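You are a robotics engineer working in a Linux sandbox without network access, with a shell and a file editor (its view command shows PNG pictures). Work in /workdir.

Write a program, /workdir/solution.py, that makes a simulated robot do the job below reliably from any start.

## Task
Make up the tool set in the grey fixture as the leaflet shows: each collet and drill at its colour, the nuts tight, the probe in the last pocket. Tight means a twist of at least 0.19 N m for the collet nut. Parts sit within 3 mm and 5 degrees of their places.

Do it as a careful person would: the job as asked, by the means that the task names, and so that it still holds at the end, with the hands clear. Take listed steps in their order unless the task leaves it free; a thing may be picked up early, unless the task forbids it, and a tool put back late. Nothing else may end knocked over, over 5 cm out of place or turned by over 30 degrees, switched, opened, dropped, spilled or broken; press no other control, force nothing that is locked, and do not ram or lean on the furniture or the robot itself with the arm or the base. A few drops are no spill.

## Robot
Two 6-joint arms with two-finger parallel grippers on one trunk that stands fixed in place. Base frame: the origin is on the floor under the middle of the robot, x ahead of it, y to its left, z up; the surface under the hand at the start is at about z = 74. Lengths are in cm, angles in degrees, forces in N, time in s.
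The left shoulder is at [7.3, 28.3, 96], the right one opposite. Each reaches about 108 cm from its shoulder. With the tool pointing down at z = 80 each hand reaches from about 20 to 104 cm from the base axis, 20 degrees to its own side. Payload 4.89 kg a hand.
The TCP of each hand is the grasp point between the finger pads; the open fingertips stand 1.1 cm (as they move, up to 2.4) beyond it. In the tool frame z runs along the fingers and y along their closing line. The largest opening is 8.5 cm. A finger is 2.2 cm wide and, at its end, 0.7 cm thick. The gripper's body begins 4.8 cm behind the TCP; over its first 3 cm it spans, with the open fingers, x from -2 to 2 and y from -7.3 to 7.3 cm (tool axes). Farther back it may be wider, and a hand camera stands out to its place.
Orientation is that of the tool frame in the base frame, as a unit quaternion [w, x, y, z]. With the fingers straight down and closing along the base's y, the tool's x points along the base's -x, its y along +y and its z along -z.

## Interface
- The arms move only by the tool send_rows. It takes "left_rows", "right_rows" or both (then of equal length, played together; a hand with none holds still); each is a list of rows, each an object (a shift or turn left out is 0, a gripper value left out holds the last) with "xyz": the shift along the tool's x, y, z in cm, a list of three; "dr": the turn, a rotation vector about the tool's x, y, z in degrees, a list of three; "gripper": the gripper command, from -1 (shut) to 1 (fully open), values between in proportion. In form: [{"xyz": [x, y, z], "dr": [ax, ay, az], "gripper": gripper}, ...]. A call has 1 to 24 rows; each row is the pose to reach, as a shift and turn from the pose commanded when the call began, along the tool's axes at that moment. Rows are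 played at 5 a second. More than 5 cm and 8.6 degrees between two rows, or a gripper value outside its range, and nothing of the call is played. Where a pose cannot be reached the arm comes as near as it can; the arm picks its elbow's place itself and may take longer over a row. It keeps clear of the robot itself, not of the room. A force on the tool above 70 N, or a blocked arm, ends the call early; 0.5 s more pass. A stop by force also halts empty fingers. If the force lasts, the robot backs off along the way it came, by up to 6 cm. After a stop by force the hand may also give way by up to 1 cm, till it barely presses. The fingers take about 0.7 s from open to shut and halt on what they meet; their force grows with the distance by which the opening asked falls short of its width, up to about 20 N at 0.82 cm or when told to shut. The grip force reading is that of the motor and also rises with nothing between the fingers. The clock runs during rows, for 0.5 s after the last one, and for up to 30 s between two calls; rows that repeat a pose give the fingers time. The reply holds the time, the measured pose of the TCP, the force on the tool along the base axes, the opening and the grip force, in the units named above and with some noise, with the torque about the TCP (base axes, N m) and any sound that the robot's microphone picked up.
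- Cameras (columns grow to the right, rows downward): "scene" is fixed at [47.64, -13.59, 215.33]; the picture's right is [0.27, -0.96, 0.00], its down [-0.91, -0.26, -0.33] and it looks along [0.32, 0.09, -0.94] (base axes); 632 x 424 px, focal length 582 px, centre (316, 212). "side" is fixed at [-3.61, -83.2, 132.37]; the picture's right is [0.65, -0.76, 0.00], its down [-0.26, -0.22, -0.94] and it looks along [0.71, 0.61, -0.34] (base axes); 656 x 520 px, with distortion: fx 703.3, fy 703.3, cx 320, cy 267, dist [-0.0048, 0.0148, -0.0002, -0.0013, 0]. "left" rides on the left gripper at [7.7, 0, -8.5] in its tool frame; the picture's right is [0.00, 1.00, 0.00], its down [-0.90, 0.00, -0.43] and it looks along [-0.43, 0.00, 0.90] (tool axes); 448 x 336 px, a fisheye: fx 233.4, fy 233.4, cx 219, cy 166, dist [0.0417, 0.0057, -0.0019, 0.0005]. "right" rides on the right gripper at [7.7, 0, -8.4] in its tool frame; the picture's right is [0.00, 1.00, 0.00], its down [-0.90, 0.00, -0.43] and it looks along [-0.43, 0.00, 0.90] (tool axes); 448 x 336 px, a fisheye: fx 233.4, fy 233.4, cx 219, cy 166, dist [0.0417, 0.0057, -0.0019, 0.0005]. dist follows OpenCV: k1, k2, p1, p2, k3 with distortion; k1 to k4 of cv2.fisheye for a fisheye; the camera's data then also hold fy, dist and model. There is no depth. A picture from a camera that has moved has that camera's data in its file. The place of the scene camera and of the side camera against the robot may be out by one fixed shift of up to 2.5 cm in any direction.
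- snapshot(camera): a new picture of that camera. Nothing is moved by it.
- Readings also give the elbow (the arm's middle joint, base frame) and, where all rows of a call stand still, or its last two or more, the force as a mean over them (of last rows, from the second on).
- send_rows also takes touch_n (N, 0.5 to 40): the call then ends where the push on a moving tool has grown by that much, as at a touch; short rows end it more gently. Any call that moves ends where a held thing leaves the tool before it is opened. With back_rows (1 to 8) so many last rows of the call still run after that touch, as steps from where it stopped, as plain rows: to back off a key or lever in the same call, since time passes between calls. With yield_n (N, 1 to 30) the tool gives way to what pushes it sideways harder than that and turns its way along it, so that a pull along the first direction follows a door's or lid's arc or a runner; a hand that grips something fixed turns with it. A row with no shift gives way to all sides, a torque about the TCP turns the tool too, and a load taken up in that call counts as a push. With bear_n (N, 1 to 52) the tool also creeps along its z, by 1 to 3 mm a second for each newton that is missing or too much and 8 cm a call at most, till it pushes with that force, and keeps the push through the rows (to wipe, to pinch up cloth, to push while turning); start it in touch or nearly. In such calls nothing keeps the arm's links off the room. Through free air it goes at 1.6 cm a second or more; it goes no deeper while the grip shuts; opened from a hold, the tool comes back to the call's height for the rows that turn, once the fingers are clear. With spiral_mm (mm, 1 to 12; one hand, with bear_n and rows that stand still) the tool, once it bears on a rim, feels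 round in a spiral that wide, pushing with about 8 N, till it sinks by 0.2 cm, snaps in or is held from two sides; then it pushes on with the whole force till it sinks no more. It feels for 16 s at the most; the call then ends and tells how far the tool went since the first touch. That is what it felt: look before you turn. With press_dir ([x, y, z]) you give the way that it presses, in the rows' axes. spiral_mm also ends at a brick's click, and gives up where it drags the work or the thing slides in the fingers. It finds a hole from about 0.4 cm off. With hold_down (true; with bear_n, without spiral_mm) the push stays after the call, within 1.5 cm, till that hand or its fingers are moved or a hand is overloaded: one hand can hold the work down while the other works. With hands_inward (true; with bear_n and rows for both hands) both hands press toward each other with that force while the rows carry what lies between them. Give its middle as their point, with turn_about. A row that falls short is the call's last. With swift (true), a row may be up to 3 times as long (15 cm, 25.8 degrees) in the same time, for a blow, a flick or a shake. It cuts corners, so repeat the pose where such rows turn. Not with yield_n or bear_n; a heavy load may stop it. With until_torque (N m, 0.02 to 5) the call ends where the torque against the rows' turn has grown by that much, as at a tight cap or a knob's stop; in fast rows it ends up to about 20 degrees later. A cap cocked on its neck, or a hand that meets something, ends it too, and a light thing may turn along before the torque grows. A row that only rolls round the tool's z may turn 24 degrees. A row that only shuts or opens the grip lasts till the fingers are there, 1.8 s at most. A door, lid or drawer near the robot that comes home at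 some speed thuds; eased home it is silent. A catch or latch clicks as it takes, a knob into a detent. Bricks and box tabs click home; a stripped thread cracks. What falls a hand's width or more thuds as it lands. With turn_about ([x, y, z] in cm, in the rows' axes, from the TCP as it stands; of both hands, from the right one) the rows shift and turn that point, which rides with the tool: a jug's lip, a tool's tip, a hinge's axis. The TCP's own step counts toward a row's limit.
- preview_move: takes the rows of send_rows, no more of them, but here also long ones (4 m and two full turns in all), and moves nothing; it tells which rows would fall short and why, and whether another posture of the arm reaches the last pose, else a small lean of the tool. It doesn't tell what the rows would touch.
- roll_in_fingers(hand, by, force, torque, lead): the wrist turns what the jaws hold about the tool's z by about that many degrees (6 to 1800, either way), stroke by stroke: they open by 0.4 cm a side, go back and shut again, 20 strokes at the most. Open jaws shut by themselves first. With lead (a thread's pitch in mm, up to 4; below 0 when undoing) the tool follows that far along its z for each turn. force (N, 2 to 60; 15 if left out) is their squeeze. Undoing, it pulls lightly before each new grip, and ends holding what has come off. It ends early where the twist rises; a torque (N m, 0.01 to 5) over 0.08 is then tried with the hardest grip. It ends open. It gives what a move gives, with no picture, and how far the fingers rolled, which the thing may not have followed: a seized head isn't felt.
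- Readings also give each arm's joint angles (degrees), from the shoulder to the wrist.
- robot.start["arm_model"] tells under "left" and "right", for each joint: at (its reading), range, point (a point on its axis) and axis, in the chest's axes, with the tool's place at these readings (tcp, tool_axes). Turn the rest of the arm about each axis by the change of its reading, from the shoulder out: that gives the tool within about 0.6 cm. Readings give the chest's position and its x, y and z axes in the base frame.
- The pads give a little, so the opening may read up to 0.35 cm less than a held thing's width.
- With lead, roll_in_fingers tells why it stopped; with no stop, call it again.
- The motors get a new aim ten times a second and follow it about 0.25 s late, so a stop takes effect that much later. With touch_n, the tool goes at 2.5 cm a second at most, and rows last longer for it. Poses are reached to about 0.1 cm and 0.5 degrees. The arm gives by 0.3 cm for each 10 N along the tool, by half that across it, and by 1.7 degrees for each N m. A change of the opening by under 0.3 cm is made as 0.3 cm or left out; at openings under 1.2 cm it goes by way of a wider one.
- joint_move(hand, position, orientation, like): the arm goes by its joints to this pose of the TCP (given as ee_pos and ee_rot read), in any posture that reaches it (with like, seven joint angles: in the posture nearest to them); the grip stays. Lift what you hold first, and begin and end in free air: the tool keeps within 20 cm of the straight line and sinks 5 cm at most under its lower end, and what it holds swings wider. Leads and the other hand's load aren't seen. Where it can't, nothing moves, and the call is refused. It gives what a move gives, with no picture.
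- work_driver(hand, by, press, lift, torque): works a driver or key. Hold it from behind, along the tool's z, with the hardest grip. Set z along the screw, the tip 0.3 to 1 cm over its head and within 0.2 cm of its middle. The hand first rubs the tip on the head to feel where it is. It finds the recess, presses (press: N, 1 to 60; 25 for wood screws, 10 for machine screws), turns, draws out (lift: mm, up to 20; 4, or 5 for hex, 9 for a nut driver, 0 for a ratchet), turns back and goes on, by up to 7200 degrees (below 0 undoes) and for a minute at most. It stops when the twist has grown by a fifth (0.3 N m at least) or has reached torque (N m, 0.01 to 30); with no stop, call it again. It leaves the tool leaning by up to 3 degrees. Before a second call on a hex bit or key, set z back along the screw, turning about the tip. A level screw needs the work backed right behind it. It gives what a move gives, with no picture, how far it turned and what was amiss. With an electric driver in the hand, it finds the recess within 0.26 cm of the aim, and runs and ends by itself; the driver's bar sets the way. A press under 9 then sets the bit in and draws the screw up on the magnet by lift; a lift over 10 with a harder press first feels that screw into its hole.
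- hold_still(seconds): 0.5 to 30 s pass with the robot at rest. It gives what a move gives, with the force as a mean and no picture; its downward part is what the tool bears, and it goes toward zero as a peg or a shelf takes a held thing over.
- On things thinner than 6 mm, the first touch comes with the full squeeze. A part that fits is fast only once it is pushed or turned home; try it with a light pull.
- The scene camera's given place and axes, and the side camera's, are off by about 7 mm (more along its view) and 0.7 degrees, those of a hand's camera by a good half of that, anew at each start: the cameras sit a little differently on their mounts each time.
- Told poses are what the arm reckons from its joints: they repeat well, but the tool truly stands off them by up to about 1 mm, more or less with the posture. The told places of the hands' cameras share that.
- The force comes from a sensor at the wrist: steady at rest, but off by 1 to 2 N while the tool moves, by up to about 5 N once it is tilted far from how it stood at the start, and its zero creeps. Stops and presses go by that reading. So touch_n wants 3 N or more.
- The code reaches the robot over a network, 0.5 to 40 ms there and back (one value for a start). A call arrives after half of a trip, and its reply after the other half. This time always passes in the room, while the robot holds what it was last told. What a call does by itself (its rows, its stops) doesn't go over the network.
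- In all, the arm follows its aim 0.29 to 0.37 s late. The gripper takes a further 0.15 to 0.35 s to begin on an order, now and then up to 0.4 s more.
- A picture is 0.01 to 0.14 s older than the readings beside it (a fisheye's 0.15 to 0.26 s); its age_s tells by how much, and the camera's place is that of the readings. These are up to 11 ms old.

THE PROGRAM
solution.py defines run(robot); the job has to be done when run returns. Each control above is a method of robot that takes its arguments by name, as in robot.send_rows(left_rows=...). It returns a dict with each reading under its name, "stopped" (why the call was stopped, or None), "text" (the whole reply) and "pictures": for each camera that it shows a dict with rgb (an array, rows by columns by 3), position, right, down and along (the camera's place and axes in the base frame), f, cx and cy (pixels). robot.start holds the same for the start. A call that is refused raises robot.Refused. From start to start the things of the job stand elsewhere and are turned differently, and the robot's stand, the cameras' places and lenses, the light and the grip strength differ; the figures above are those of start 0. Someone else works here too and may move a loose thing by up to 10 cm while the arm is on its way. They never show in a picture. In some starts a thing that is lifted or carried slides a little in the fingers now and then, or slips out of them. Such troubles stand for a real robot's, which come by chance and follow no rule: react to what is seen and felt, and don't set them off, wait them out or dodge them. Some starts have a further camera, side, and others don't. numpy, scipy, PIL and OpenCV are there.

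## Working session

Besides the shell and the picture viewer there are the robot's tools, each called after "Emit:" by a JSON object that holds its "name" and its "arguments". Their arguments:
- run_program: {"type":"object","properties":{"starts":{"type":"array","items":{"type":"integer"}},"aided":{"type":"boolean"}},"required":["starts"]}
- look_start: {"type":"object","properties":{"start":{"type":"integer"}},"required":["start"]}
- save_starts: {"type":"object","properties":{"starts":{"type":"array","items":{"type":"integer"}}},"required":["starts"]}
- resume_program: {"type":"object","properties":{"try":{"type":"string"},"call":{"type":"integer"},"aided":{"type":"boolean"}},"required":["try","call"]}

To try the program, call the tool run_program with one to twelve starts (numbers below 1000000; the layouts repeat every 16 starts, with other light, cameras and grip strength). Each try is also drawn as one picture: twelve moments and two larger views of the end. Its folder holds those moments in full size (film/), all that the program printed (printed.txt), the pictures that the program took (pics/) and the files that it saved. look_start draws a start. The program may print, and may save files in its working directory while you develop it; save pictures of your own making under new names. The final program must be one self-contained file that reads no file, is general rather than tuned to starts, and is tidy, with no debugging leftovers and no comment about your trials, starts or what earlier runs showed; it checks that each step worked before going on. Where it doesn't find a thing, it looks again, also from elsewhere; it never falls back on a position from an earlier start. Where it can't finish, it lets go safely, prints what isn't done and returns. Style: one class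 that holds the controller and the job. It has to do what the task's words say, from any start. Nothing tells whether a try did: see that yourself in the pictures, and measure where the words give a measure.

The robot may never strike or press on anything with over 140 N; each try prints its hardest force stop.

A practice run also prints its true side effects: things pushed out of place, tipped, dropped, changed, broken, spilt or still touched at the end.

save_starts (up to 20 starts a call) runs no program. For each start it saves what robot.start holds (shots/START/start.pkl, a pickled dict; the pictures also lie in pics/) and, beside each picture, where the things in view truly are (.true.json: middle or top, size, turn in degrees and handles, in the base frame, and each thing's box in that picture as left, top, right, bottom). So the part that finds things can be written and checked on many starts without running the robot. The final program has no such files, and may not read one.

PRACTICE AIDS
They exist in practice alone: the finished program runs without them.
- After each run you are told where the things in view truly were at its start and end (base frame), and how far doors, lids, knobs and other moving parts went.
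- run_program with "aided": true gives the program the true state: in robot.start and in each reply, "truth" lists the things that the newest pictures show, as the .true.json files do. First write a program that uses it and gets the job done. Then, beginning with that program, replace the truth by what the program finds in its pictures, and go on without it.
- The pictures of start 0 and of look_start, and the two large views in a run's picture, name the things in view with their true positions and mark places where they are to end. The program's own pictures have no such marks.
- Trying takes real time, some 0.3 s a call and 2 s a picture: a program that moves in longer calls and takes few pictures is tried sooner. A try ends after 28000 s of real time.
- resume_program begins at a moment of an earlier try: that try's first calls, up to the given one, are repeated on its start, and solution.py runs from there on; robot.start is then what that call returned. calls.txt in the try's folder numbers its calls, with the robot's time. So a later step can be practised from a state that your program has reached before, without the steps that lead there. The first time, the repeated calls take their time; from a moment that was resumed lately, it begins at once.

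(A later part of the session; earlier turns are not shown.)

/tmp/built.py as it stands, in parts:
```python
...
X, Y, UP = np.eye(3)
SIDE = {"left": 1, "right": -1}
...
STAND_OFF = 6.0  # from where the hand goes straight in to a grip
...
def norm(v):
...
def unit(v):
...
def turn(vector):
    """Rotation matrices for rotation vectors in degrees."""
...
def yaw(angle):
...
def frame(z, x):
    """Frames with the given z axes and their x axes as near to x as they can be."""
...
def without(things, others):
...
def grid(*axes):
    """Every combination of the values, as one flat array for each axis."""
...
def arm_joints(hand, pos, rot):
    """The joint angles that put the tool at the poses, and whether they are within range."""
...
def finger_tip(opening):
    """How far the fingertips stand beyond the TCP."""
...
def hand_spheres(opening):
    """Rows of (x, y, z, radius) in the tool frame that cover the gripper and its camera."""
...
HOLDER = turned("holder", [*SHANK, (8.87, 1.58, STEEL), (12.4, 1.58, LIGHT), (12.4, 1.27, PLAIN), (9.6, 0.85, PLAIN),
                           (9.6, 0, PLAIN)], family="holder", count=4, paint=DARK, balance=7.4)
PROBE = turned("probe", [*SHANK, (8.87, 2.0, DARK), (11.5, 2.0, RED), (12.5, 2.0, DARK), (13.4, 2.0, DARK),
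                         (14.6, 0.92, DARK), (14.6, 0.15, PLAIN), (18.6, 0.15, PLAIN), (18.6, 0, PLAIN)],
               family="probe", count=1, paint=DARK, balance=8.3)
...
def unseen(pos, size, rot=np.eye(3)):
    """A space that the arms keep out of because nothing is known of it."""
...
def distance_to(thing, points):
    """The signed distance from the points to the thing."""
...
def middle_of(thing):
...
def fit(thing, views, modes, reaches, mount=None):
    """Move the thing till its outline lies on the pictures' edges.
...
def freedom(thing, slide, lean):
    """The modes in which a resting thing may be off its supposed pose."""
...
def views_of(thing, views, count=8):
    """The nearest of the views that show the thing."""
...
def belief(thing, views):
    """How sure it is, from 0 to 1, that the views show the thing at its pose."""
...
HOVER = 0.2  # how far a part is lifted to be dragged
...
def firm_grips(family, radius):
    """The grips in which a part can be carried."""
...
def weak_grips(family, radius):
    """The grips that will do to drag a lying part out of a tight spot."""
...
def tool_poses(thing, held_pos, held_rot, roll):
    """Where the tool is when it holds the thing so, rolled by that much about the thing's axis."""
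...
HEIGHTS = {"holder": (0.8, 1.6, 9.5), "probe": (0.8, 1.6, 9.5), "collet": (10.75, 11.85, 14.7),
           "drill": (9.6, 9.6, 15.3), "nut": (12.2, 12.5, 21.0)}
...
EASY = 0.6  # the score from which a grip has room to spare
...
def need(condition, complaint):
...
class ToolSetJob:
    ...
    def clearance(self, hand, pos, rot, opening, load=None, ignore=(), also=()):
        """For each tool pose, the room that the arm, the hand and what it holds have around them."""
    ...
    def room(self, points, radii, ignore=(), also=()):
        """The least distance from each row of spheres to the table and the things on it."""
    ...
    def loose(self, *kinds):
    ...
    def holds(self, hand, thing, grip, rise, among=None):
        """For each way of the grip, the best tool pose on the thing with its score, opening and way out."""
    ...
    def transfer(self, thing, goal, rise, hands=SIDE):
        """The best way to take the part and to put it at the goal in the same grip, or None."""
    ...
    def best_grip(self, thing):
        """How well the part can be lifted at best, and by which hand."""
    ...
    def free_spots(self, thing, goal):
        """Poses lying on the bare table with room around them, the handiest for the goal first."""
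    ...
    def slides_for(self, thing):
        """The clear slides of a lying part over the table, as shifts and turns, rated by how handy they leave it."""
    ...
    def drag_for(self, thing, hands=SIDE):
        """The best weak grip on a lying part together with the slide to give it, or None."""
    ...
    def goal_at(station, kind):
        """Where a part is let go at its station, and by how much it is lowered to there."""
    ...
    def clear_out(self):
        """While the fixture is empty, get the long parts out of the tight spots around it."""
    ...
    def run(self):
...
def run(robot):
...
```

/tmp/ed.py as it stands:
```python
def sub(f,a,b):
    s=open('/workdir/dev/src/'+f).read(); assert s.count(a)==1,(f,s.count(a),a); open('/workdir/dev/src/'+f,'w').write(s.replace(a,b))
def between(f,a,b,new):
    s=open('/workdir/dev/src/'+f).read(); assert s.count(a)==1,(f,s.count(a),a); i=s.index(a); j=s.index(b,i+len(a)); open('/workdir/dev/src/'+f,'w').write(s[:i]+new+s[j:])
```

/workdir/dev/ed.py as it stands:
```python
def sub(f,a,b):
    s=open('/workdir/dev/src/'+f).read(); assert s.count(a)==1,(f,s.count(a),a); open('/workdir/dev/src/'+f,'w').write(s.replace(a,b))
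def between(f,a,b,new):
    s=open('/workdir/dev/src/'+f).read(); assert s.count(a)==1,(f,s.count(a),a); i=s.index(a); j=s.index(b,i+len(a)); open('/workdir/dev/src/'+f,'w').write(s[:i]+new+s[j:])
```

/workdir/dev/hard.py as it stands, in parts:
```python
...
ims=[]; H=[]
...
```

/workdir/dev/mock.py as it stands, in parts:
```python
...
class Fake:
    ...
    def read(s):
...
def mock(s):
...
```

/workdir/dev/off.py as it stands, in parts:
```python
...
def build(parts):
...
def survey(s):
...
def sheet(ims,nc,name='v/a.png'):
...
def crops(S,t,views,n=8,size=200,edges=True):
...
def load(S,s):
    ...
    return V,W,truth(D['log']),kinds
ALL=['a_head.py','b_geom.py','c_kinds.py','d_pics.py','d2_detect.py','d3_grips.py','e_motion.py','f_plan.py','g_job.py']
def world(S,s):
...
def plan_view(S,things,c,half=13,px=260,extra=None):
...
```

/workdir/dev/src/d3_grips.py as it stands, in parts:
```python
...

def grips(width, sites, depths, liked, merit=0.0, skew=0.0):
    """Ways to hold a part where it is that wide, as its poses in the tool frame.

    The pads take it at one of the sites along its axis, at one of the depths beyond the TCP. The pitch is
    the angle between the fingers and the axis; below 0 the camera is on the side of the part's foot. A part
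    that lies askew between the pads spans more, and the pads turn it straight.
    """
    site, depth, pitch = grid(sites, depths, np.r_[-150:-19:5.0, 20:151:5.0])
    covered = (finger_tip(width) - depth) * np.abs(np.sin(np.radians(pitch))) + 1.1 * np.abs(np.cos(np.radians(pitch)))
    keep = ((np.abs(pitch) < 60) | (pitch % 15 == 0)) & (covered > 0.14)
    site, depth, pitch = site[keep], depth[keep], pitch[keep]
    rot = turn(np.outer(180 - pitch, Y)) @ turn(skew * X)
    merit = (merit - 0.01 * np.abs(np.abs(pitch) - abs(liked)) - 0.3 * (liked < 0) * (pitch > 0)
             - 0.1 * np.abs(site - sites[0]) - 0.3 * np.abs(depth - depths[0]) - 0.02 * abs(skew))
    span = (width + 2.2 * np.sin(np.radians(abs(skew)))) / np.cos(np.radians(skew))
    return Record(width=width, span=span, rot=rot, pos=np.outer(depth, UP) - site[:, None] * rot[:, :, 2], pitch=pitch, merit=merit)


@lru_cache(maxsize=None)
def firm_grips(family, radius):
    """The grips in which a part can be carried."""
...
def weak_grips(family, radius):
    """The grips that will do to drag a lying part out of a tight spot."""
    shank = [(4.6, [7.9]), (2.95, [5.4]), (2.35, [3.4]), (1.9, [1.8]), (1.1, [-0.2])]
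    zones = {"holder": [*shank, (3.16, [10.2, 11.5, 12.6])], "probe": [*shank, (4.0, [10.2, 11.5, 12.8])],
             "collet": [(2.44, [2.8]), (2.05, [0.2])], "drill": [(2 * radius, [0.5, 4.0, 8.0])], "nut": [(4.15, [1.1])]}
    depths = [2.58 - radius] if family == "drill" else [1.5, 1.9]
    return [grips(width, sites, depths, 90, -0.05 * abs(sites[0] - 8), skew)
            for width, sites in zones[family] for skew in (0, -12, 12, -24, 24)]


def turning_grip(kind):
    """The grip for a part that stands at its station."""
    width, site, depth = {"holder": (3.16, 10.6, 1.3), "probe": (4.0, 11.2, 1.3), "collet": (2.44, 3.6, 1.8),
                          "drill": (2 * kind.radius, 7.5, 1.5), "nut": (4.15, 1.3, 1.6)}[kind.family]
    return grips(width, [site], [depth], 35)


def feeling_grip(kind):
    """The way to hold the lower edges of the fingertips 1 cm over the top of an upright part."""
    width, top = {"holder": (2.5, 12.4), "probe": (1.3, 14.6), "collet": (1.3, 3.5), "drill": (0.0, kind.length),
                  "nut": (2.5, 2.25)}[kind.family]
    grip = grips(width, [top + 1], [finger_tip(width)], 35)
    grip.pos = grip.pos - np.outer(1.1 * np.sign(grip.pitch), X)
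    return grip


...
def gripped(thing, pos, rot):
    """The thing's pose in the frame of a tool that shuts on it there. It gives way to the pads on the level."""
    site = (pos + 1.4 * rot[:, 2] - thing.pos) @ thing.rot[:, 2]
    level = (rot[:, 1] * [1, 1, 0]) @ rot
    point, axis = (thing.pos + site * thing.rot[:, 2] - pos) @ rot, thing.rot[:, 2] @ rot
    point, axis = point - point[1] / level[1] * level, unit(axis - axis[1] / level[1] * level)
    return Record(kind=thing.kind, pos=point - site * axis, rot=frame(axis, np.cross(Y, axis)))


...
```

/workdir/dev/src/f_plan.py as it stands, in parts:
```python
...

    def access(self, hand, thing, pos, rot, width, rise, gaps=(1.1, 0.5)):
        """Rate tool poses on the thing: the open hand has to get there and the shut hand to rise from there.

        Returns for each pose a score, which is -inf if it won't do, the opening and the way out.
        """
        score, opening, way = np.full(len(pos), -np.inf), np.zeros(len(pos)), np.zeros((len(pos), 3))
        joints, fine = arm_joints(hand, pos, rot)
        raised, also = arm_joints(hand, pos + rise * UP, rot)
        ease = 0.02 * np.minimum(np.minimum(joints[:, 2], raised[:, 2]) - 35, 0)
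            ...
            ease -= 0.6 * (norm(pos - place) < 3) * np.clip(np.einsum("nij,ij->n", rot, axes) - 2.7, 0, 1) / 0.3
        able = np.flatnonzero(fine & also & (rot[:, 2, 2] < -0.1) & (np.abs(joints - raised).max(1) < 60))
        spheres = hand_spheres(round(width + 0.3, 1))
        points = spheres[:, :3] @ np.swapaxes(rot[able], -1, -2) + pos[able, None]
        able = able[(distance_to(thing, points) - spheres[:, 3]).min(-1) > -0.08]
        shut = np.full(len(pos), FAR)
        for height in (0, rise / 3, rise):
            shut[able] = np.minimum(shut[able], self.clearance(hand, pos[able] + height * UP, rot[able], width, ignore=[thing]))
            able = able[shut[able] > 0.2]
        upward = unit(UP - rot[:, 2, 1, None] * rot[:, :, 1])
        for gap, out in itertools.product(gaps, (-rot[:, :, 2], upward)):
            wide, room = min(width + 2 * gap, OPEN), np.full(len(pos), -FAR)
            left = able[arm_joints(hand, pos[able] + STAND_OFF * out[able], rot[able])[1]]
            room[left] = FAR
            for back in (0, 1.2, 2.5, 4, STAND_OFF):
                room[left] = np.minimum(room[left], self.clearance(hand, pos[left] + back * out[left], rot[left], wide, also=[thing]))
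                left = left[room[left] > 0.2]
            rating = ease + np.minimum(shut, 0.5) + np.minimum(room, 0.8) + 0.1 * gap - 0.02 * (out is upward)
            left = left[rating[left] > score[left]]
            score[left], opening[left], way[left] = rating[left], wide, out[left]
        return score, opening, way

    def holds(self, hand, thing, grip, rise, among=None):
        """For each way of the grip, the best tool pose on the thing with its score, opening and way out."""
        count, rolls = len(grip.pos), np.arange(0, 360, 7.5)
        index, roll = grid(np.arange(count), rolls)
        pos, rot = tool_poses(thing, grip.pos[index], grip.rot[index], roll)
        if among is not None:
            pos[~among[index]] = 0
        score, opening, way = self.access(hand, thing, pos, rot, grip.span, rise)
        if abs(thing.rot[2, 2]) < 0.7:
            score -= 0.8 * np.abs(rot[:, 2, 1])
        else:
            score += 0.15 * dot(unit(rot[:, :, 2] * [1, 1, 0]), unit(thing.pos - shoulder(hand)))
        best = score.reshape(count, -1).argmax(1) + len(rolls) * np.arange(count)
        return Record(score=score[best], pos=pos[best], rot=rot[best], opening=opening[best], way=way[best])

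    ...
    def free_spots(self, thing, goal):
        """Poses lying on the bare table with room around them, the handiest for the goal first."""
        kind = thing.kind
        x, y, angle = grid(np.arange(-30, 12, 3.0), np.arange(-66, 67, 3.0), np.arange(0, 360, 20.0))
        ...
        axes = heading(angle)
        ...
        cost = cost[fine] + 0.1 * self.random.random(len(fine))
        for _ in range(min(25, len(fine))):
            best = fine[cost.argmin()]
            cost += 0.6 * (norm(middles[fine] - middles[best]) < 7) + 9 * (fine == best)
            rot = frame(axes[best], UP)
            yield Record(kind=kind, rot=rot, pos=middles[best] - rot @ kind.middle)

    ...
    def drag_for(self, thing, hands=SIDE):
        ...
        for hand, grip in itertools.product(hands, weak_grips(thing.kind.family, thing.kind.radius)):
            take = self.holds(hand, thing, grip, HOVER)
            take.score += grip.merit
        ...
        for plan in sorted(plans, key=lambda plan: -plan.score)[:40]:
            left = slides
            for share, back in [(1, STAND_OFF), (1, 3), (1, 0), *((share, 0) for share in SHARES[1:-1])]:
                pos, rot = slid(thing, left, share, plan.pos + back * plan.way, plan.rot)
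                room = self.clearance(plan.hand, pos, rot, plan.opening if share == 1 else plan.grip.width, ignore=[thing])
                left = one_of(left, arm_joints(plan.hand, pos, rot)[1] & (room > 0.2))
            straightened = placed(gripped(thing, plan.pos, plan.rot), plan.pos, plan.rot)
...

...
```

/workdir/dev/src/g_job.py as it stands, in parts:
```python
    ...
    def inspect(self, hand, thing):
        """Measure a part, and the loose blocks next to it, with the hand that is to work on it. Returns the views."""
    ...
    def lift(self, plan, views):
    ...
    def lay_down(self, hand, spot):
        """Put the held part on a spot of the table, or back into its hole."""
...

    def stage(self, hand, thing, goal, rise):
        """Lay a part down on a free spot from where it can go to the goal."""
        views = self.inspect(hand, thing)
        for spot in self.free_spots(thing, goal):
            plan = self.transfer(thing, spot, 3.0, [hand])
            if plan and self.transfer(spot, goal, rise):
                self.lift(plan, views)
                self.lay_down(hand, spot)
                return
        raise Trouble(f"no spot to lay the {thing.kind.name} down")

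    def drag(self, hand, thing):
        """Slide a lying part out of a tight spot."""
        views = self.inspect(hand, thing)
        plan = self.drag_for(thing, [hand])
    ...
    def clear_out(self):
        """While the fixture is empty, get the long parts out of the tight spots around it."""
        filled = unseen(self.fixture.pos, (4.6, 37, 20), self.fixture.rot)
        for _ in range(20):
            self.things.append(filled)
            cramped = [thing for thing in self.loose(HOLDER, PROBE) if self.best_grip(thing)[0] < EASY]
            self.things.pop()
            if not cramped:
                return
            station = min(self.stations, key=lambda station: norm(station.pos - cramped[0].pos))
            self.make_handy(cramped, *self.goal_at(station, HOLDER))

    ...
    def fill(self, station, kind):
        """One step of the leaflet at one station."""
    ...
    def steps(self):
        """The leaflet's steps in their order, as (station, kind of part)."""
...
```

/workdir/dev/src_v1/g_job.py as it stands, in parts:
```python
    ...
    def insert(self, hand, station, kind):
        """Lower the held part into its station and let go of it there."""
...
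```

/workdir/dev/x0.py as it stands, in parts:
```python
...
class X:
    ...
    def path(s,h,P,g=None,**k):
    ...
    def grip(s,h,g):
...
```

```bash
cat /tmp/bash_jobs.1000/3c9063fe2f60/stdout
```

```text
3 138s sim334 n133 drag r90/4.2w2.95 [Mishap: no grip on the holder.] [Mishap: no grip on the holder.] |h r-45/2.7 R20 |h r60/2.1 R21 |h stage l-90/2.1 r55/1.4 R21 |h [Mishap: no grip on the holder.] |h [Mishap: no grip on the holder.] [Not done: the holder at the yellow pocket.] [Not done: the red collet at the red pocket.] [Not done: the blue collet at the blue pocket.] [Not done: the green collet at the green pocket.] [Not done: the yellow collet at the yellow pocket.] [Not done: the red drill at the red pocket.] [Not done: the blue drill at the blue pocket.] [Not done: the green drill at the green pocket.] [Not done: the yellow drill at the yellow pocket.] [Not done: the nut at the red pocket.] [Not done: the nut at the blue pocket.] [Not done: the nut at the green pocket.] [Not done: the nut at the yellow pocket.] [Not done: the probe at the last pocket.]
8 291s sim1533 n654 |h l-45/2.8 L21 |h l-60/1.1 L21 |h stage r90/2.0 r45/2.5 R21 |h stage l-90/1.8 l45/2.2 R21 |c l-30/2.8 |c l25/2.5 |c l-30/2.9 |c r-30/2.6 |d r-40/2.8 |d r-40/2.8 |d l-40/2.9 |d l-40/2.9 |n l-35/2.7 L21 |n l-35/2.8 L16 |n r-35/2.7 L14 |n r-35/2.7 R17 |p r-45/2.5w4.0 R17
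7 466s sim1814 n796 drag l-90/4.4w1.1 drag l104/3.6 drag r-90/-1.8w1.9 drag r90/-0.9w1.9 drag r-104/0.8w2.35 drag r-90/3.7w1.1 |h r-45/2.7 L21 |h r-60/1.9 R20 |h stage l105/1.7 l40/2.3 R21 |h stage l105/1.9 l50/2.1 R21 |c l-30/2.8 |c r-30/2.8 |c l-30/2.9 |c r-30/2.7 |d r-40/2.8 |d r-40/2.8 |d l-40/3.0 |d r-40/2.9 |n l-35/2.8 L21 |n l-35/2.8 L15 |n r-35/2.8 R10 |n r-35/2.7 R17 |p stage r-75/2.0 r-45/2.7 R17
0 314s sim1609 n690 drag l-75/3.9w2.35 drag r-90/3.0w3.16 |h l-60/2.3 L21 |h l-60/1.2 L21 |h stage r105/1.9 r-45/2.5 R21 |h stage l90/1.2 l45/2.2 R21 |c l-30/2.8 |c r-30/2.8 |c l-75/2.0 |c l-30/2.8 |d r-40/2.8 |d r-40/2.8 |d l-40/3.0 |d l-40/2.9 |n l-35/2.8 L21 |n l-35/2.8 L16 |n r-35/2.8 L14 |n r-35/2.8 R17 |p r45/2.7 R17
```

```bash
cd /workdir; cat dev/hard.py | head -30; cat > /tmp/t3.py <<'E'
import sys; sys.path.insert(0,'/workdir/dev')
from mock import *
import mock as M
J,R,st=M.mock(3); ims=[]
cr=[t for t in J.loose(HOLDER,PROBE)]
for t in cr: print(t.kind.name,middle_of(t)-J.fixture.pos,t.rot[:,2],J.best_grip(t))
ims.append(plan_view(S,J.things,J.fixture.pos+[0,25,0],24,500)); ims.append(plan_view(S,J.things,J.fixture.pos+[0,-25,0],24,500))
try: J.clear_out()
except Trouble as e: print(e,st.o)
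for t in cr: print(t.kind.name,middle_of(t)-J.fixture.pos,t.rot[:,2],J.best_grip(t))
ims.append(plan_view(S,J.things,J.fixture.pos+[0,25,0],24,500)); ims.append(plan_view(S,J.things,J.fixture.pos+[0,-25,0],24,500))
sheet(ims,2); print(J.fixture.pos)
E
python3 /tmp/t3.py
```

```text
import sys; sys.path.insert(0,'/workdir/dev')
from mock import *
ims=[]; H=[]
for s in range(16):
    J,R,st=mock(s)
    for t in J.things:
        if t.kind.length>12 and t.kind.boxes is None:
            best=max(J.holds(h,t,g,J.lift_for(t)).score.max() for h in SIDE for g in grips_for(t.kind.family,t.kind.radius))
            if best<0.75:
                im=plan_view(S,J.things,middle_of(t),15,240)
                cv2.putText(im,f'{s} {t.kind.name[0]} {middle_of(t)[:2].round()} t{np.degrees(np.arccos(t.rot[2,2])):.0f} {best:.1f}',(3,14),0,.42,(200,0,0),1)
                ims.append(im); H.append((s,[i for i,o in enumerate(J.things) if o is t][0]))
sheet(ims,6); print(H)
holder [8.17 8.82 2.28] [ 0.6   0.8  -0.01] (np.float64(-inf), 'right')
holder [-11.7   47.11   2.3 ] [ 0.88 -0.48 -0.02] (np.float64(1.4098393331495092), 'left')
holder [-20.52  26.27   2.26] [-1.    0.01 -0.01] (np.float64(1.4099878359593674), 'right')
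holder [-18.27 -21.16   2.3 ] [-0.25 -0.97 -0.02] (np.float64(-inf), 'right')
probe [-11.25 -26.03   2.64] [-0.98 -0.03  0.18] (np.float64(-inf), 'right')
no grip on the holder ['drag', 'r90/4.2w2.95']
holder [8.17 8.82 2.28] [ 0.6   0.8  -0.01] (np.float64(-inf), 'right')
holder [-11.7   47.11   2.3 ] [ 0.88 -0.48 -0.02] (np.float64(1.4098393331495092), 'left')
holder [-20.52  26.27   2.26] [-1.    0.01 -0.01] (np.float64(1.4099878359593674), 'right')
holder [-22.15 -20.15   2.22] [-0.45 -0.89 -0.02] (np.float64(1.409029050850855), 'right')
probe [-11.25 -26.03   2.64] [-0.98 -0.03  0.18] (np.float64(-inf), 'right')
[ 94.95 -27.99  74.  ]
```

View /workdir/v/a.png

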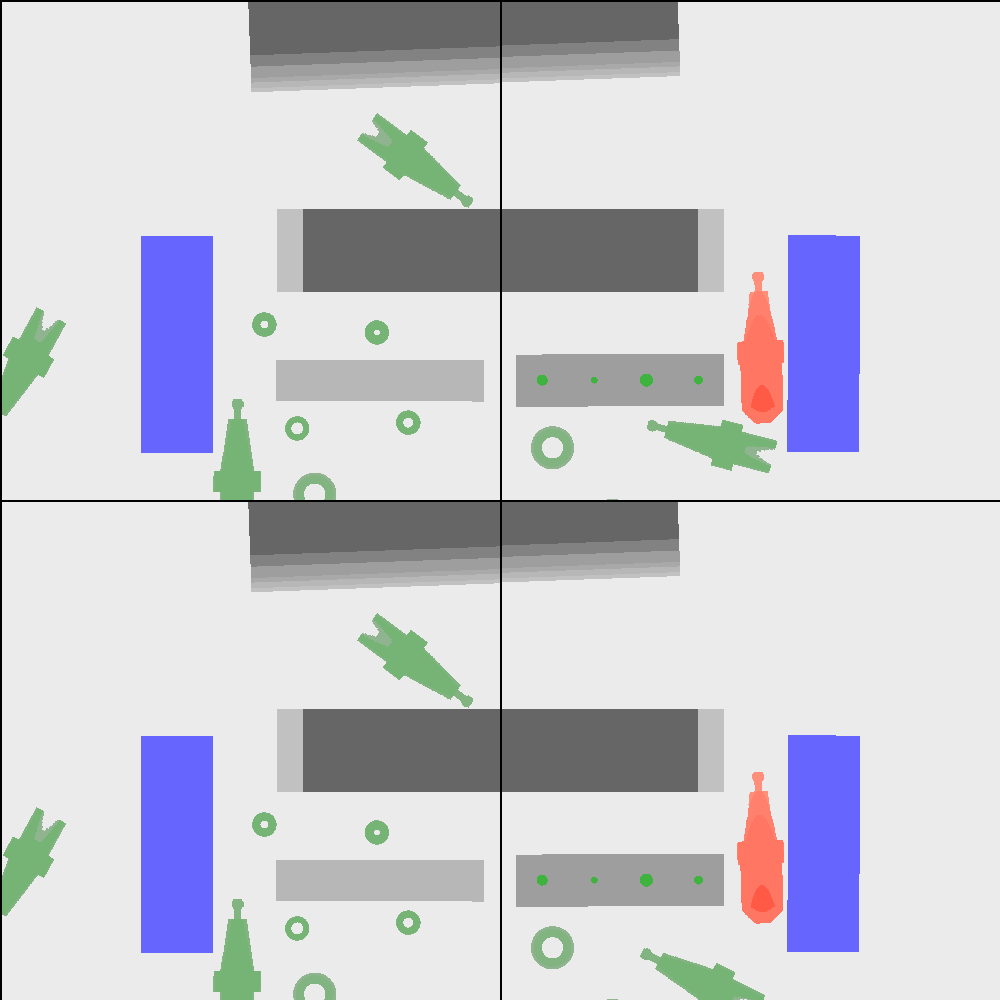

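```bash
cd /workdir; cat > /tmp/t4.py <<'E'
import sys; sys.path.insert(0,'/workdir/dev')
from off import *
S=build(ALL); globals().update({k:v for k,v in vars(S).items() if not k.startswith('__')})
V,W,T,kinds=load(S,3)
print([(t['name'],t['centre'],t.get('tilt')) for t in T if 'probe' in t['name'] or 'holder' in t['name']])
p=[t for t in W if t.kind is PROBE][0]; h=[t for t in W if t.kind is HOLDER][0]
near=views_of(p,V); fit(p,near,freedom(p,0.7,7),(0.7,0.6,0.5,0.4,0.3,0.2,0.2)); print(middle_of(p),p.rot[:,2],belief(p,near))
D=survey(3); P=[l for l in D['log'] if l['cam'] in SIDE]
for v,l in zip(V,P): v.colour=l['pic']['rgb']/255
sheet(crops(S,p,V,4,320)+crops(S,h,V,4,320),4)
E
python3 /tmp/t4.py
```

```text
[('collet holder', [74.4, -1.8, 76.2], 90), ('collet holder', [83.4, 19.0, 76.2], 90), ('collet holder', [103.2, -19.1, 76.2], 90), ('collet holder', [76.7, -49.2, 76.2], 90), ('setting probe', [83.4, -54.0, 76.6], 81)]
[ 83.45 -54.09  76.55] [-0.98 -0.03  0.18] 0.48212536581007226
```

View /workdir/v/a.png

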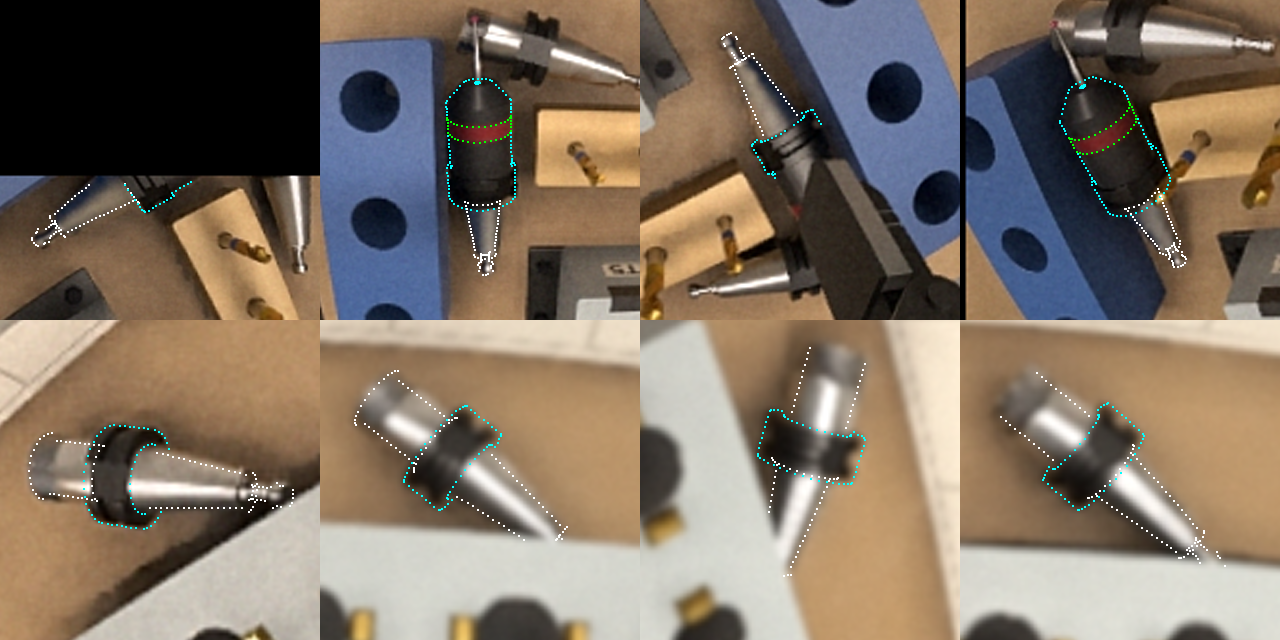

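```bash
cd /workdir; cat > /tmp/t5.py <<'E'
import sys; sys.path.insert(0,'/workdir/dev')
from mock import *
import mock as M
J,R,st=M.mock(3)
h=J.loose(HOLDER)[0]; p=J.loose(PROBE)[0]; J.things=without(J.things,[J.loose(HOLDER)[3]])
p.rot=frame(unit(p.rot[:,2]*[1,1,0]),UP); p.pos[2]=76.25; p.pos[0]=83.45+9.3
for t in (h,p):
  out=[]
  for hand in SIDE:
    for g in weak_grips(t.kind.family,t.kind.radius):
        index,roll=grid(np.arange(len(g.pos)),np.arange(0,360,7.5))
        pos,rot=tool_poses(t,g.pos[index],g.rot[index],roll)
        j,fine=arm_joints(hand,pos,rot); fine&=rot[:,2,2]<-.1; k=np.flatnonzero(fine)
        if not len(k): continue
        c=J.clearance(hand,pos[k],rot[k],min(g.span+1,8.5),ignore=[t]); b=k[c.argmax()]
        sp=hand_spheres(round(g.span+1,1)); P=sp[:,:3]@rot[b].T+pos[b]
        who=min([((distance_to(o,P)-sp[:,3]).min(),o.kind.name,(distance_to(o,P)-sp[:,3]).argmin()) for o in without(J.things,[t])]+[((P[:,2]-sp[:,3]).min()-73.9,'table',(P[:,2]-sp[:,3]).argmin())])
        take=J.holds(hand,t,g,HOVER)
        out.append((c.max().round(2),hand,g.width,round(g.span,1),g.pitch[index[b]],rot[b][:,2],rot[b][2,1].round(2),j[b].round(),who[1],sp[who[2]],take.score.max().round(2)))
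  for o in sorted(out,key=lambda o:-o[0])[:7]: print(*o)
  s=J.slides_for(t); print(len(s.angle),s.shift[:3],s.angle[:3],s.rating[:3]); pl=J.drag_for(t); print(pl and (pl.grip.width,pl.slide))
E
python3 /tmp/t5.py
```

```text
0.03 right 3.16 4.4 120.0 [ 0.52  0.17 -0.84] 0.12 [  7.  86.  14. 132.  84. 157.] fixture [-0.5  -5.95 -6.66  0.9 ] -inf
-0.19 right 4.6 6.0 135.0 [ 0.3   0.57 -0.76] -0.45 [ -3.  83.  20. 122.  54. 166.] fixture [-4.4  0.8 -9.7  1.4] -inf
-0.6 right 3.16 3.7 120.0 [ 0.46  0.26 -0.85] 0.13 [  5.  86.  13. 128.  77. 145.] fixture [-0.5  -5.53 -5.3   0.9 ] -inf
-0.65 right 2.95 4.2 135.0 [ 0.22  0.63 -0.74] -0.55 [ -5.  82.  21. 115.  50. 164.] fixture [-4.4  0.8 -9.7  1.4] -inf
-0.73 right 2.95 4.2 -120.0 [ 0.25  0.38 -0.89] 0.23 [ -1.  80.  20. 115.  68. -23.] fixture [ 0.5   5.1  -3.02  0.9 ] -inf
-0.95 right 2.35 3.6 135.0 [ 0.14  0.69 -0.71] -0.64 [ -7.  83.  17. 105.  45. 163.] fixture [-4.4  0.8 -9.7  1.4] -inf
-0.98 right 3.16 3.2 120.0 [ 0.38  0.33 -0.86] 0.13 [  3.  84.  14. 123.  72. 131.] fixture [-0.5 -5.4 -5.2  0.9] -inf
300 [[  1.24 -18.4    0.  ]
 [  1.23 -13.4    0.  ]
 [  1.24 -18.4    0.  ]] [-12. -12.  -6.] [-2.08 -2.21 -2.33]
None
0.4 right 1.1 2.2 60.0 [ 0.47 -0.35 -0.81] -0.56 [-12.  58.  74. 166. 104. -52.] rack [ 1.1  -2.35  2.36  0.  ] -inf
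0.4 right 1.1 2.2 -60.0 [ 0.47 -0.35 -0.81] 0.56 [-12.  58.  74. 166. 104. 128.] rack [-1.1   2.35  2.36  0.  ] -inf
0.31 right 1.9 2.4 75.0 [ 0.27 -0.54 -0.8 ] -0.6 [ -8.  60.  68. 152. 119. -33.] fixture [-0.58  2.55  1.24  0.52] 0.36
0.25 right 2.35 2.4 75.0 [ 0.28 -0.47 -0.84] -0.5 [-10.  57.  73. 152. 115. -21.] rack [ 1.1  -2.45  2.34  0.  ] 0.4
0.23 right 2.95 3.0 -90.0 [ 0.02 -0.61 -0.79] 0.61 [ -7.  60.  63. 129. 127. 169.] rack [-1.1   2.75  2.27  0.  ] 0.26
0.23 right 2.35 2.9 90.0 [ 0.02 -0.61 -0.79] -0.6 [ -6.  63.  57. 126. 127. -23.] rack [ 1.1  -2.7   2.28  0.  ] 0.04
0.21 right 2.35 2.9 75.0 [ 0.27 -0.52 -0.81] -0.49 [ -9.  58.  72. 153. 118.  -9.] rack [-0.58 -2.8   1.18  0.52] 0.24
99 [[-10.06   1.66   0.  ]
 [-10.06   1.66   0.  ]
 [-10.06   1.66   0.  ]] [-12. -24.  -6.] [2.97 2.8  2.61]
(2.95, namespace(shift=array([ 1.96,  1.07, -0.  ]), angle=np.float64(12.0), rating=np.float64(-0.7215883013314874)))
```

```bash
cd /workdir/dev; python3 - <<'E'
from ed import *
between('d3_grips.py','def grips(','@lru_cache(maxsize=None)\ndef firm','''def grips(width, sites, depths, liked, merit=0.0, skew=0.0, corner=0.0):
    """Ways to hold a part where it is that wide, as its poses in the tool frame.

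    The pads take it at one of the sites along its axis, at one of the depths beyond the TCP and that far
    toward the corner of theirs that reaches furthest round it. The pitch is the angle between the fingers
    and the axis; below 0 the camera is on the side of the part's foot. A part that lies askew between the
    pads spans more, and the pads turn it straight.
    """
    site, depth, pitch = grid(sites, depths, np.r_[-150:-19:5.0, 20:151:5.0])
    covered = (finger_tip(width) - depth) * np.abs(np.sin(np.radians(pitch))) + 1.1 * np.abs(np.cos(np.radians(pitch)))
    keep = ((np.abs(pitch) < 60) | (pitch % 15 == 0)) & (covered > 0.14)
    site, depth, pitch = site[keep], depth[keep], pitch[keep]
    rot = turn(np.outer(180 - pitch, Y)) @ turn(skew * X)
    pad = np.outer(depth, UP) + np.outer(corner * np.sign(pitch * (90 - np.abs(pitch))), X)
    merit = (merit - 0.01 * np.abs(np.abs(pitch) - abs(liked)) - 0.3 * (liked < 0) * (pitch > 0)
             - 0.1 * np.abs(site - sites[0]) - 0.3 * np.abs(depth - depths[0]) - 0.02 * abs(skew))
    span = (width + 2.2 * np.sin(np.radians(abs(skew)))) / np.cos(np.radians(skew))
    return Record(width=width, span=span, rot=rot, pos=pad - site[:, None] * rot[:, :, 2], pitch=pitch, merit=merit)


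''')
between('d3_grips.py','    depths = [2.58 - radius] if','def turning_grip','''    pads = [(radius - 0.14, 0)] if family == "drill" else [(0.7, 0), (0.25, 0.85)]
    return [grips(width, sites, [finger_tip(width) - cover], 90, -0.05 * abs(sites[0] - 8) - 0.3 * corner, skew, corner)
            for width, sites in zones[family] for cover, corner in pads for skew in (0, -12, 12, -24, 24)]


''')
sub('d3_grips.py','''    grip = grips(width, [top + 1], [finger_tip(width)], 35)
    grip.pos = grip.pos - np.outer(1.1 * np.sign(grip.pitch), X)
    return grip
''','''    return grips(width, [top + 1], [finger_tip(width)], 35, corner=-1.1)
''')
sub('d3_grips.py','''    site = (pos + 1.4 * rot[:, 2] - thing.pos) @ thing.rot[:, 2]''','''    site = (pos + 1.6 * rot[:, 2] - thing.pos) @ thing.rot[:, 2]''')
E
python3 /tmp/t5.py
```

```text
0.58 right 3.16 4.4 120.0 [ 0.43  0.24 -0.87] 0.0 [  4.  85.  13. 125.  78. 158.] fixture [-0.5  -5.45 -4.26  0.9 ] -inf
0.23 right 4.6 6.0 135.0 [ 0.3   0.57 -0.76] -0.45 [ -3.  86.  13. 118.  54. 166.] fixture [-4.4  0.8 -9.7  1.4] -0.25
0.23 right 2.95 4.2 135.0 [ 0.22  0.63 -0.74] -0.55 [ -5.  85.  14. 111.  50. 164.] fixture [-4.4  0.8 -9.7  1.4] -inf
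-0.16 right 3.16 4.4 120.0 [ 0.43  0.24 -0.87] 0.0 [  4.  83.  18. 128.  78. 158.] fixture [-0.5  -5.7  -5.46  0.9 ] -inf
-0.4 right 3.16 3.7 120.0 [ 0.46  0.26 -0.85] 0.13 [  4.  82.  20. 131.  77. 144.] fixture [-0.5  -5.53 -5.3   0.9 ] -inf
-0.45 right 2.95 4.2 -120.0 [ 0.25  0.38 -0.89] 0.23 [ -0.  83.  13. 111.  68. -23.] fixture [  8.    0.  -10.    2.6] -inf
-0.51 right 4.6 6.0 135.0 [ 0.3   0.57 -0.76] -0.45 [ -2.  84.  18. 122.  54. 166.] fixture [-4.4  0.8 -9.7  1.4] -inf
300 [[  1.24 -18.4    0.  ]
 [  1.23 -13.4    0.  ]
 [  1.24 -18.4    0.  ]] [-12. -12.  -6.] [-2.08 -2.21 -2.33]
(4.6, namespace(shift=array([  1.24, -18.4 ,   0.  ]), angle=np.float64(-12.0), rating=np.float64(-2.0808619281659304)))
0.54 right 2.35 2.9 75.0 [ 0.27 -0.54 -0.8 ] -0.6 [ -8.  59.  71. 152. 120. -33.] rack [ 1.1  -2.7   2.28  0.  ] 0.59
0.52 right 2.35 2.4 75.0 [ 0.28 -0.47 -0.84] -0.5 [ -9.  57.  71. 151. 115. -20.] rack [ 1.1  -2.45  2.34  0.  ] 0.67
0.45 right 2.35 3.6 75.0 [ 0.25 -0.5  -0.83] -0.56 [ -9.  58.  70. 149. 117. -44.] yellow drill [ 0.    5.   -8.64  2.  ] 0.45
0.45 right 2.35 3.6 -75.0 [ 0.25 -0.5  -0.83] 0.56 [ -9.  58.  70. 149. 117. 136.] yellow drill [ 0.   -5.   -8.64  2.  ] 0.45
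0.4 right 1.1 2.2 55.0 [ 0.53 -0.3  -0.79] -0.56 [-13.  58.  76. 170. 100. -53.] fixture [-1.1   2.35  2.36  0.  ] 0.3
0.4 right 1.1 2.2 -55.0 [ 0.53 -0.3  -0.79] 0.56 [-13.  58.  76. 170. 100. 127.] fixture [ 1.1  -2.35  2.36  0.  ] 0.54
0.37 right 2.95 3.0 -90.0 [ 0.02 -0.61 -0.79] 0.61 [ -7.  60.  63. 129. 127. 169.] rack [-1.1   2.75  2.27  0.  ] 0.41
99 [[-10.06   1.66   0.  ]
 [-10.06   1.66   0.  ]
 [-10.06   1.66   0.  ]] [-12. -24.  -6.] [2.97 2.8  2.61]
(2.95, namespace(shift=array([ 1.96,  1.07, -0.  ]), angle=np.float64(12.0), rating=np.float64(-0.7215883013314874)))
```

```bash
cd /workdir/dev; python3 - <<'E'
from ed import *
sub('f_plan.py','def access(self, hand, thing, pos, rot, width, rise, gaps=(1.1, 0.5)):','def access(self, hand, thing, pos, rot, width, rise, gaps=(1.1, 0.5), least=0.2):')
sub('f_plan.py','able = able[shut[able] > 0.2]','able = able[shut[able] > least]')
sub('f_plan.py','left = left[room[left] > 0.2]','left = left[room[left] > (least if back < STAND_OFF else 0.2)]')
sub('f_plan.py','''            rating = ease + np.minimum(shut, 0.5) + np.minimum(room, 0.8) + 0.1 * gap - 0.02 * (out is upward)
''','''            rating = ease + np.minimum(shut, 0.5) + np.minimum(room, 0.8) + 0.1 * gap - 0.02 * (out is upward)
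            rating += 8 * np.minimum(room - 0.2, 0)
''')
sub('f_plan.py','def holds(self, hand, thing, grip, rise, among=None):','def holds(self, hand, thing, grip, rise, among=None, least=0.2):')
sub('f_plan.py','self.access(hand, thing, pos, rot, grip.span, rise)','self.access(hand, thing, pos, rot, grip.span, rise, least=least)')
sub('f_plan.py','take = self.holds(hand, thing, grip, HOVER)','take = self.holds(hand, thing, grip, HOVER, least=-0.15)')
sub('f_plan.py','''            left = slides
            for share''','''            left, least = slides, min(0.2, self.clearance(plan.hand, plan.pos[None], plan.rot[None], plan.opening)[0] - 0.05)
            for share''')
sub('f_plan.py','arm_joints(plan.hand, pos, rot)[1] & (room > 0.2))','arm_joints(plan.hand, pos, rot)[1] & (room > least))')
E
cat > mockclear.py <<'E'
import sys; sys.path.insert(0,'/workdir/dev')
from mock import *
import mock as M
rng=np.random.default_rng(os.getpid())
def jog(J,t,a,b):
    p,r=t.pos,t.rot; skin=lambda:(t.kind.spheres[:,:3]@t.rot.T+t.pos)[None]; r0=J.room(skin(),0,[t])[0]
    for _ in range(10):
        m=p+r@t.kind.middle+np.r_[rng.normal(0,a,2),0]; t.rot=yaw(rng.normal(0,b))@r; t.pos=m-t.rot@t.kind.middle
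        if J.room(skin(),0,[t])[0]>min(r0,0)-.1: return
    t.pos,t.rot=p,r
for s in eval(sys.argv[1]):
    J,R,st=M.mock(s); t0=time.time()
    for t in J.loose(HOLDER,PROBE): jog(J,t,.12,1)
    d=J.drag
    def drag(h,t):
        m=middle_of(t); d(h,t); jog(J,t,.3,4); st.o.append(f'{t.kind.name[0]}{(m-J.fixture.pos)[:2].round()}>{(middle_of(t)-J.fixture.pos)[:2].round()}')
    J.drag=drag
    try: J.clear_out()
    except Trouble as e: st.o.append(f'FAIL {e}')
    print(s,f'{time.time()-t0:.0f}s',' '.join(st.o),flush=True)
E
cd ..; dev/par.sh dev/mockclear.py "[3,3,3,3]" 700
```

```text
3 198s drag r-90/4.3w2.95 h[-18. -21.]>[-22. -21.] drag r75/-1.9w2.95 p[-11. -26.]>[-11. -24.] drag r75/2.0 p[-11. -24.]>[ -7. -23.] stage r-75/1.8 drag r130/-4.0 h[8. 9.]>[ 9. -9.] stage FAIL no spot to lay the holder down
3 269s drag r75/4.3 h[-18. -21.]>[-22. -20.] drag r-75/-1.6w2.95 p[-11. -26.]>[-11. -25.] drag r-75/-0.4w2.95 p[-11. -25.]>[ -9. -25.] drag r75/0.2w2.95 p[ -9. -25.]>[ -9. -25.] drag r-75/1.7 p[ -9. -25.]>[ -7. -23.] stage r75/1.8 drag r117/-2.7w3.16 h[8. 9.]>[ 9. -7.] drag r119/2.1 h[ 9. -7.]>[ 11. -19.] stage FAIL no spot to lay the holder down
3 126s drag r75/4.2 h[-18. -21.]>[-23. -20.] drag r117/-2.9w3.16 h[8. 9.]>[ 8. -8.] stage r120/0.7 FAIL no grip on the probe
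3 233s drag r-90/4.2w2.95 h[-18. -21.]>[-22. -20.] drag r75/-1.6w2.95 p[-11. -26.]>[-11. -25.] drag r-60/-1.9w2.95 p[-11. -25.]>[ -9. -25.] drag r75/-1.1 p[ -9. -25.]>[ -7. -25.] stage r90/0.6w4.0 FAIL no grip on the holder
```

```bash
cd /workdir; cat > /tmp/t6.py <<'E'
import sys; sys.path.insert(0,'/workdir/dev')
from mock import *
import mock as M
J,R,st=M.mock(3)
h=J.loose(HOLDER)[0]
for dy,dx,a in ((-17,.5,-12),(-18,1,-6),(-28,3,-30)):
    t=Record(**vars(h)); t.rot=yaw(float(a))@h.rot; t.pos=middle_of(h)+[dx,dy,0]-t.rot@t.kind.middle
    J.things=without(J.things,[h])+[t]
    print(J.best_grip(t))
    g=firm_grips('holder',2.25)[0]; take=J.holds('right',t,g,2.0); k=np.isfinite(take.score); print(g.pitch[k],take.score[k],take.rot[k][:,2,1])
    goal,rise=J.goal_at(J.stations[3],HOLDER); o=''
    for spot in itertools.islice(J.free_spots(t,goal),10):
        o+=f"{(middle_of(spot)-J.fixture.pos)[:2].round()}{bool(J.transfer(t,spot,3.0,['right'])):d}{bool(J.transfer(spot,goal,rise)):d} "
    print(o)
    J.things=without(J.things,[t])+[h]
import cProfile,pstats
cProfile.run('J.drag_for(h)','/tmp/prof'); pstats.Stats('/tmp/prof').sort_stats('cumtime').print_stats(12)
E
python3 /tmp/t6.py | cut -c1-200 | grep -v "^$"
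```

```text
(np.float64(-inf), 'right')
[] [] []
[-12. -45.]01 [ -3. -45.]01 [-18. -51.]01 [  6. -45.]01 [ -9. -54.]01 [  0. -54.]01 [-12. -45.]01 [ -3. -45.]01 [-15. -60.]01 [  9. -36.]01 
(np.float64(-inf), 'right')
[] [] []
[-15. -45.]01 [ -6. -45.]01 [  3. -45.]01 [-18. -54.]01 [ -9. -54.]01 [  9. -39.]01 [  0. -54.]01 [-15. -45.]01 [ -6. -45.]01 [  9. -51.]01 
(np.float64(1.0743586296790362), 'right')
[-135. -120.  120.  135. -120.  120. -135. -120.  120.  135. -135. -120.  120.  135. -120.  120. -135. -120.  120.  135.] [0.2  1.05 1.05 0.22 0.82 0.88 0.78 1.08 1.13 0.8  0.27 1.14 1.14 0.29 1.09 1.
[-15. -45.]01 [ -6. -45.]01 [  3. -45.]01 [-18. -54.]01 [ -9. -54.]01 [  9. -39.]01 [  0. -54.]01 [  9. -51.]01 [-15. -45.]11 [ -6. -45.]01 
Fri Dec 25 19:55:35 2026    /tmp/prof
         4174900 function calls in 10.447 seconds
   Ordered by: cumulative time
   List reduced from 179 to 12 due to restriction <12>
   ncalls  tottime  percall  cumtime  percall filename:lineno(function)
        1    0.000    0.000   10.447   10.447 {built-in method builtins.exec}
        1    0.000    0.000   10.447   10.447 <string>:1(<module>)
        1    0.006    0.006   10.447   10.447 /tmp/built.py:1261(drag_for)
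      120    0.018    0.000    6.808    0.057 /tmp/built.py:1161(holds)
      120    0.155    0.001    6.690    0.056 /tmp/built.py:1128(access)
     2844    1.068    0.000    6.650    0.002 /tmp/built.py:873(room)
     2810    0.116    0.000    6.177    0.002 /tmp/built.py:864(clearance)
     1778    1.138    0.001    3.645    0.002 /tmp/built.py:263(distance_to)
        1    0.004    0.004    3.503    3.503 /tmp/built.py:1238(slides_for)
        2    0.120    0.060    3.297    1.649 /tmp/built.py:1228(clear_slides)
   242540    2.941    0.000    2.941    0.000 {method 'reduce' of 'numpy.ufunc' objects}
    69433    0.046    0.000    1.766    0.000 {method 'max' of 'numpy.ndarray' objects}
```

```bash
cd /workdir/dev; python3 - <<'E'
from ed import *
sub('f_plan.py','''            cost += 0.6 * (norm(middles[fine] - middles[best]) < 7) + 9 * (fine == best)
''','''            alike = np.exp(-(norm(middles[fine] - middles[best]) / 20) ** 2) * (1 + axes[fine] @ axes[best])
            cost += 0.2 * alike + 9 * (fine == best)
''')
sub('f_plan.py','range(min(25, len(fine)))','range(min(30, len(fine)))')
between('g_job.py','''    def stage(self''','''    def drag(self''','''    def stage(self, hand, thing, goal, rise):
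        """Lay a part down on a free spot, if possible one from where it can go to the goal."""
        views, options = self.inspect(hand, thing), []
        for spot in self.free_spots(thing, goal):
            if plan := self.transfer(thing, spot, 3.0, [hand]):
                options.append((plan, spot))
                if self.transfer(spot, goal, rise):
                    options.reverse()
                    break
        need(options, f"no spot to lay the {thing.kind.name} down")
        self.lift(options[0][0], views)
        self.lay_down(hand, options[0][1])

''')
sub('g_job.py','''        """While the fixture is empty, get the long parts out of the tight spots around it."""
        filled = unseen(self.fixture.pos, (4.6, 37, 20), self.fixture.rot)
        for _ in range(20):
            self.things.append(filled)
            cramped = [thing for thing in self.loose(HOLDER, PROBE) if self.best_grip(thing)[0] < EASY]
''','''        """While the fixture is empty, get the long parts out of the tight spots around it.

        In front of the fixture the probe can wait: the parts around it are gone when its turn comes.
        """
        filled = unseen(self.fixture.pos, (4.6, 37, 20), self.fixture.rot)
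        for _ in range(20):
            things = self.loose(HOLDER) + [probe for probe in self.loose(PROBE) if middle_of(probe)[0] > filled.pos[0] - 6]
            self.things.append(filled)
            cramped = [thing for thing in things if self.best_grip(thing)[0] < EASY]
''')
s=open('mockclear.py').read().replace('''    try: J.clear_out()
''','''    try:
        J.clear_out(); st.o.append('|')
        for a,b in J.steps()[:-1]:
            p=J.loose(b)[0]; p.pos=a.pos+HEIGHTS[b.family][0]*UP; p.rot=np.eye(3); a.parts.append(p)
        p=J.loose(PROBE)[0]
        if abs(p.rot[2,2])>.1: m=middle_of(p); p.rot=frame(p.rot[:,2]*[1,1,0],UP); p.pos=np.r_[m[:2],76.25]-p.rot@PROBE.middle
        J.seat=lambda p:None; J.fill(*J.steps()[-1])
''')
open('mockclear.py','w').write(s)
E
cd ..; timeout 570 dev/par.sh dev/mockclear.py "[3,3,3,3]" 700
```

```text
3 121s drag r75/4.2w2.95 h[-18. -21.]>[-22. -20.] FAIL no grip on the holder
3 178s drag r75/4.1 h[-18. -21.]>[-22. -20.] drag r117/-3.0w3.16 h[8. 9.]>[ 9. -8.] stage r120/0.7 | |p drag r90/-0.7w2.95 p[-11. -26.]>[-10. -25.] drag r-90/0.8w2.95 p[-10. -25.]>[-10. -24.] stage r-90/1.2 r45/2.6
3 117s drag r75/4.2 h[-18. -21.]>[-23. -20.] FAIL no grip on the holder
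3 189s drag r75/4.2 h[-18. -21.]>[-26. -23.] drag r117/-3.2w3.16 h[8. 9.]>[ 8. -8.] stage r105/0.4 | |p drag r90/-0.8w2.95 p[-11. -26.]>[ -9. -25.] drag r-90/0.8 p[ -9. -25.]>[ -7. -24.] stage r-90/1.5 r45/2.6
```

```bash
cd /workdir; cat > /tmp/t7.py <<'E'
import sys; sys.path.insert(0,'/workdir/dev')
from mock import *
import mock as M
J,R,st=M.mock(3)
t=J.loose(HOLDER)[0]; rng=np.random.default_rng(0); out=[]
for w,sites in ((3.16,(9.8,12.8)),(4.6,(7.3,8.4)),(2.95,(5,5.8))):
  for skew in (-44,-36,-28,-20,20,28,36,44):
    N=60000; site=rng.uniform(*sites,N); pitch=rng.uniform(60,160,N)*rng.choice([-1,1],N); roll=rng.uniform(0,360,N)
    rot=turn(np.outer(180-pitch,Y))@turn(skew*X); pad=(finger_tip(w)-.25)*UP+np.outer(.85*np.sign(pitch*(90-np.abs(pitch))),X)
    pos,rot=tool_poses(t,pad-site[:,None]*rot[:,:,2],rot,roll)
    j,fine=arm_joints('right',pos,rot); k=np.flatnonzero(fine&(rot[:,2,2]<-.5)&(j[:,2]<45))
    span=(w+2.2*np.sin(np.radians(abs(skew))))/np.cos(np.radians(skew))
    if not len(k) or span>7.5: continue
    s,_,_=J.access('right',t,pos[k],rot[k],span,HOVER,least=-.15); c=J.clearance('right',pos[k],rot[k],span+1,also=[t]); c0=J.clearance('right',pos[k],rot[k],span+1,ignore=[t])
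    b=c.argmax(); i=k[b]
    print(w,skew,len(k),'ok',np.isfinite(s).sum(),'good',(c>.2).sum(),f'c{c[b]:.2f} c0 {c0[b]:.2f} s{s[b]:.2f} site{site[i]:.1f} p{pitch[i]:.0f}',rot[i][:,2],rot[i][2,1].round(2),j[i,2].round())
E
python3 /tmp/t7.py | cut -c1-200 | grep -v "ok 0 good 0"
```

```text
3.16 20 3381 ok 33 good 31 c0.65 c0 0.65 s0.82 site12.3 p127 [ 0.5   0.33 -0.8 ] -0.0 15.0
3.16 28 3346 ok 56 good 45 c0.72 c0 0.72 s0.84 site12.7 p123 [ 0.56  0.16 -0.81] 0.11 15.0
3.16 36 2976 ok 41 good 34 c0.63 c0 0.76 s0.95 site12.6 p124 [ 0.57  0.12 -0.81] 0.07 15.0
4.6 20 3838 ok 21 good 20 c0.46 c0 0.46 s0.59 site8.2 p129 [ 0.32  0.5  -0.81] -0.3 14.0
4.6 28 3605 ok 90 good 90 c1.03 c0 1.03 s0.96 site8.3 p129 [ 0.34  0.43 -0.84] -0.3 15.0
4.6 36 3404 ok 35 good 35 c0.89 c0 0.89 s1.07 site8.3 p123 [ 0.4   0.24 -0.89] -0.13 19.0
2.95 -44 4137 ok 52 good 109 c0.45 c0 0.51 s0.61 site5.0 p-139 [ 0.22  0.5  -0.84] 0.52 13.0
```

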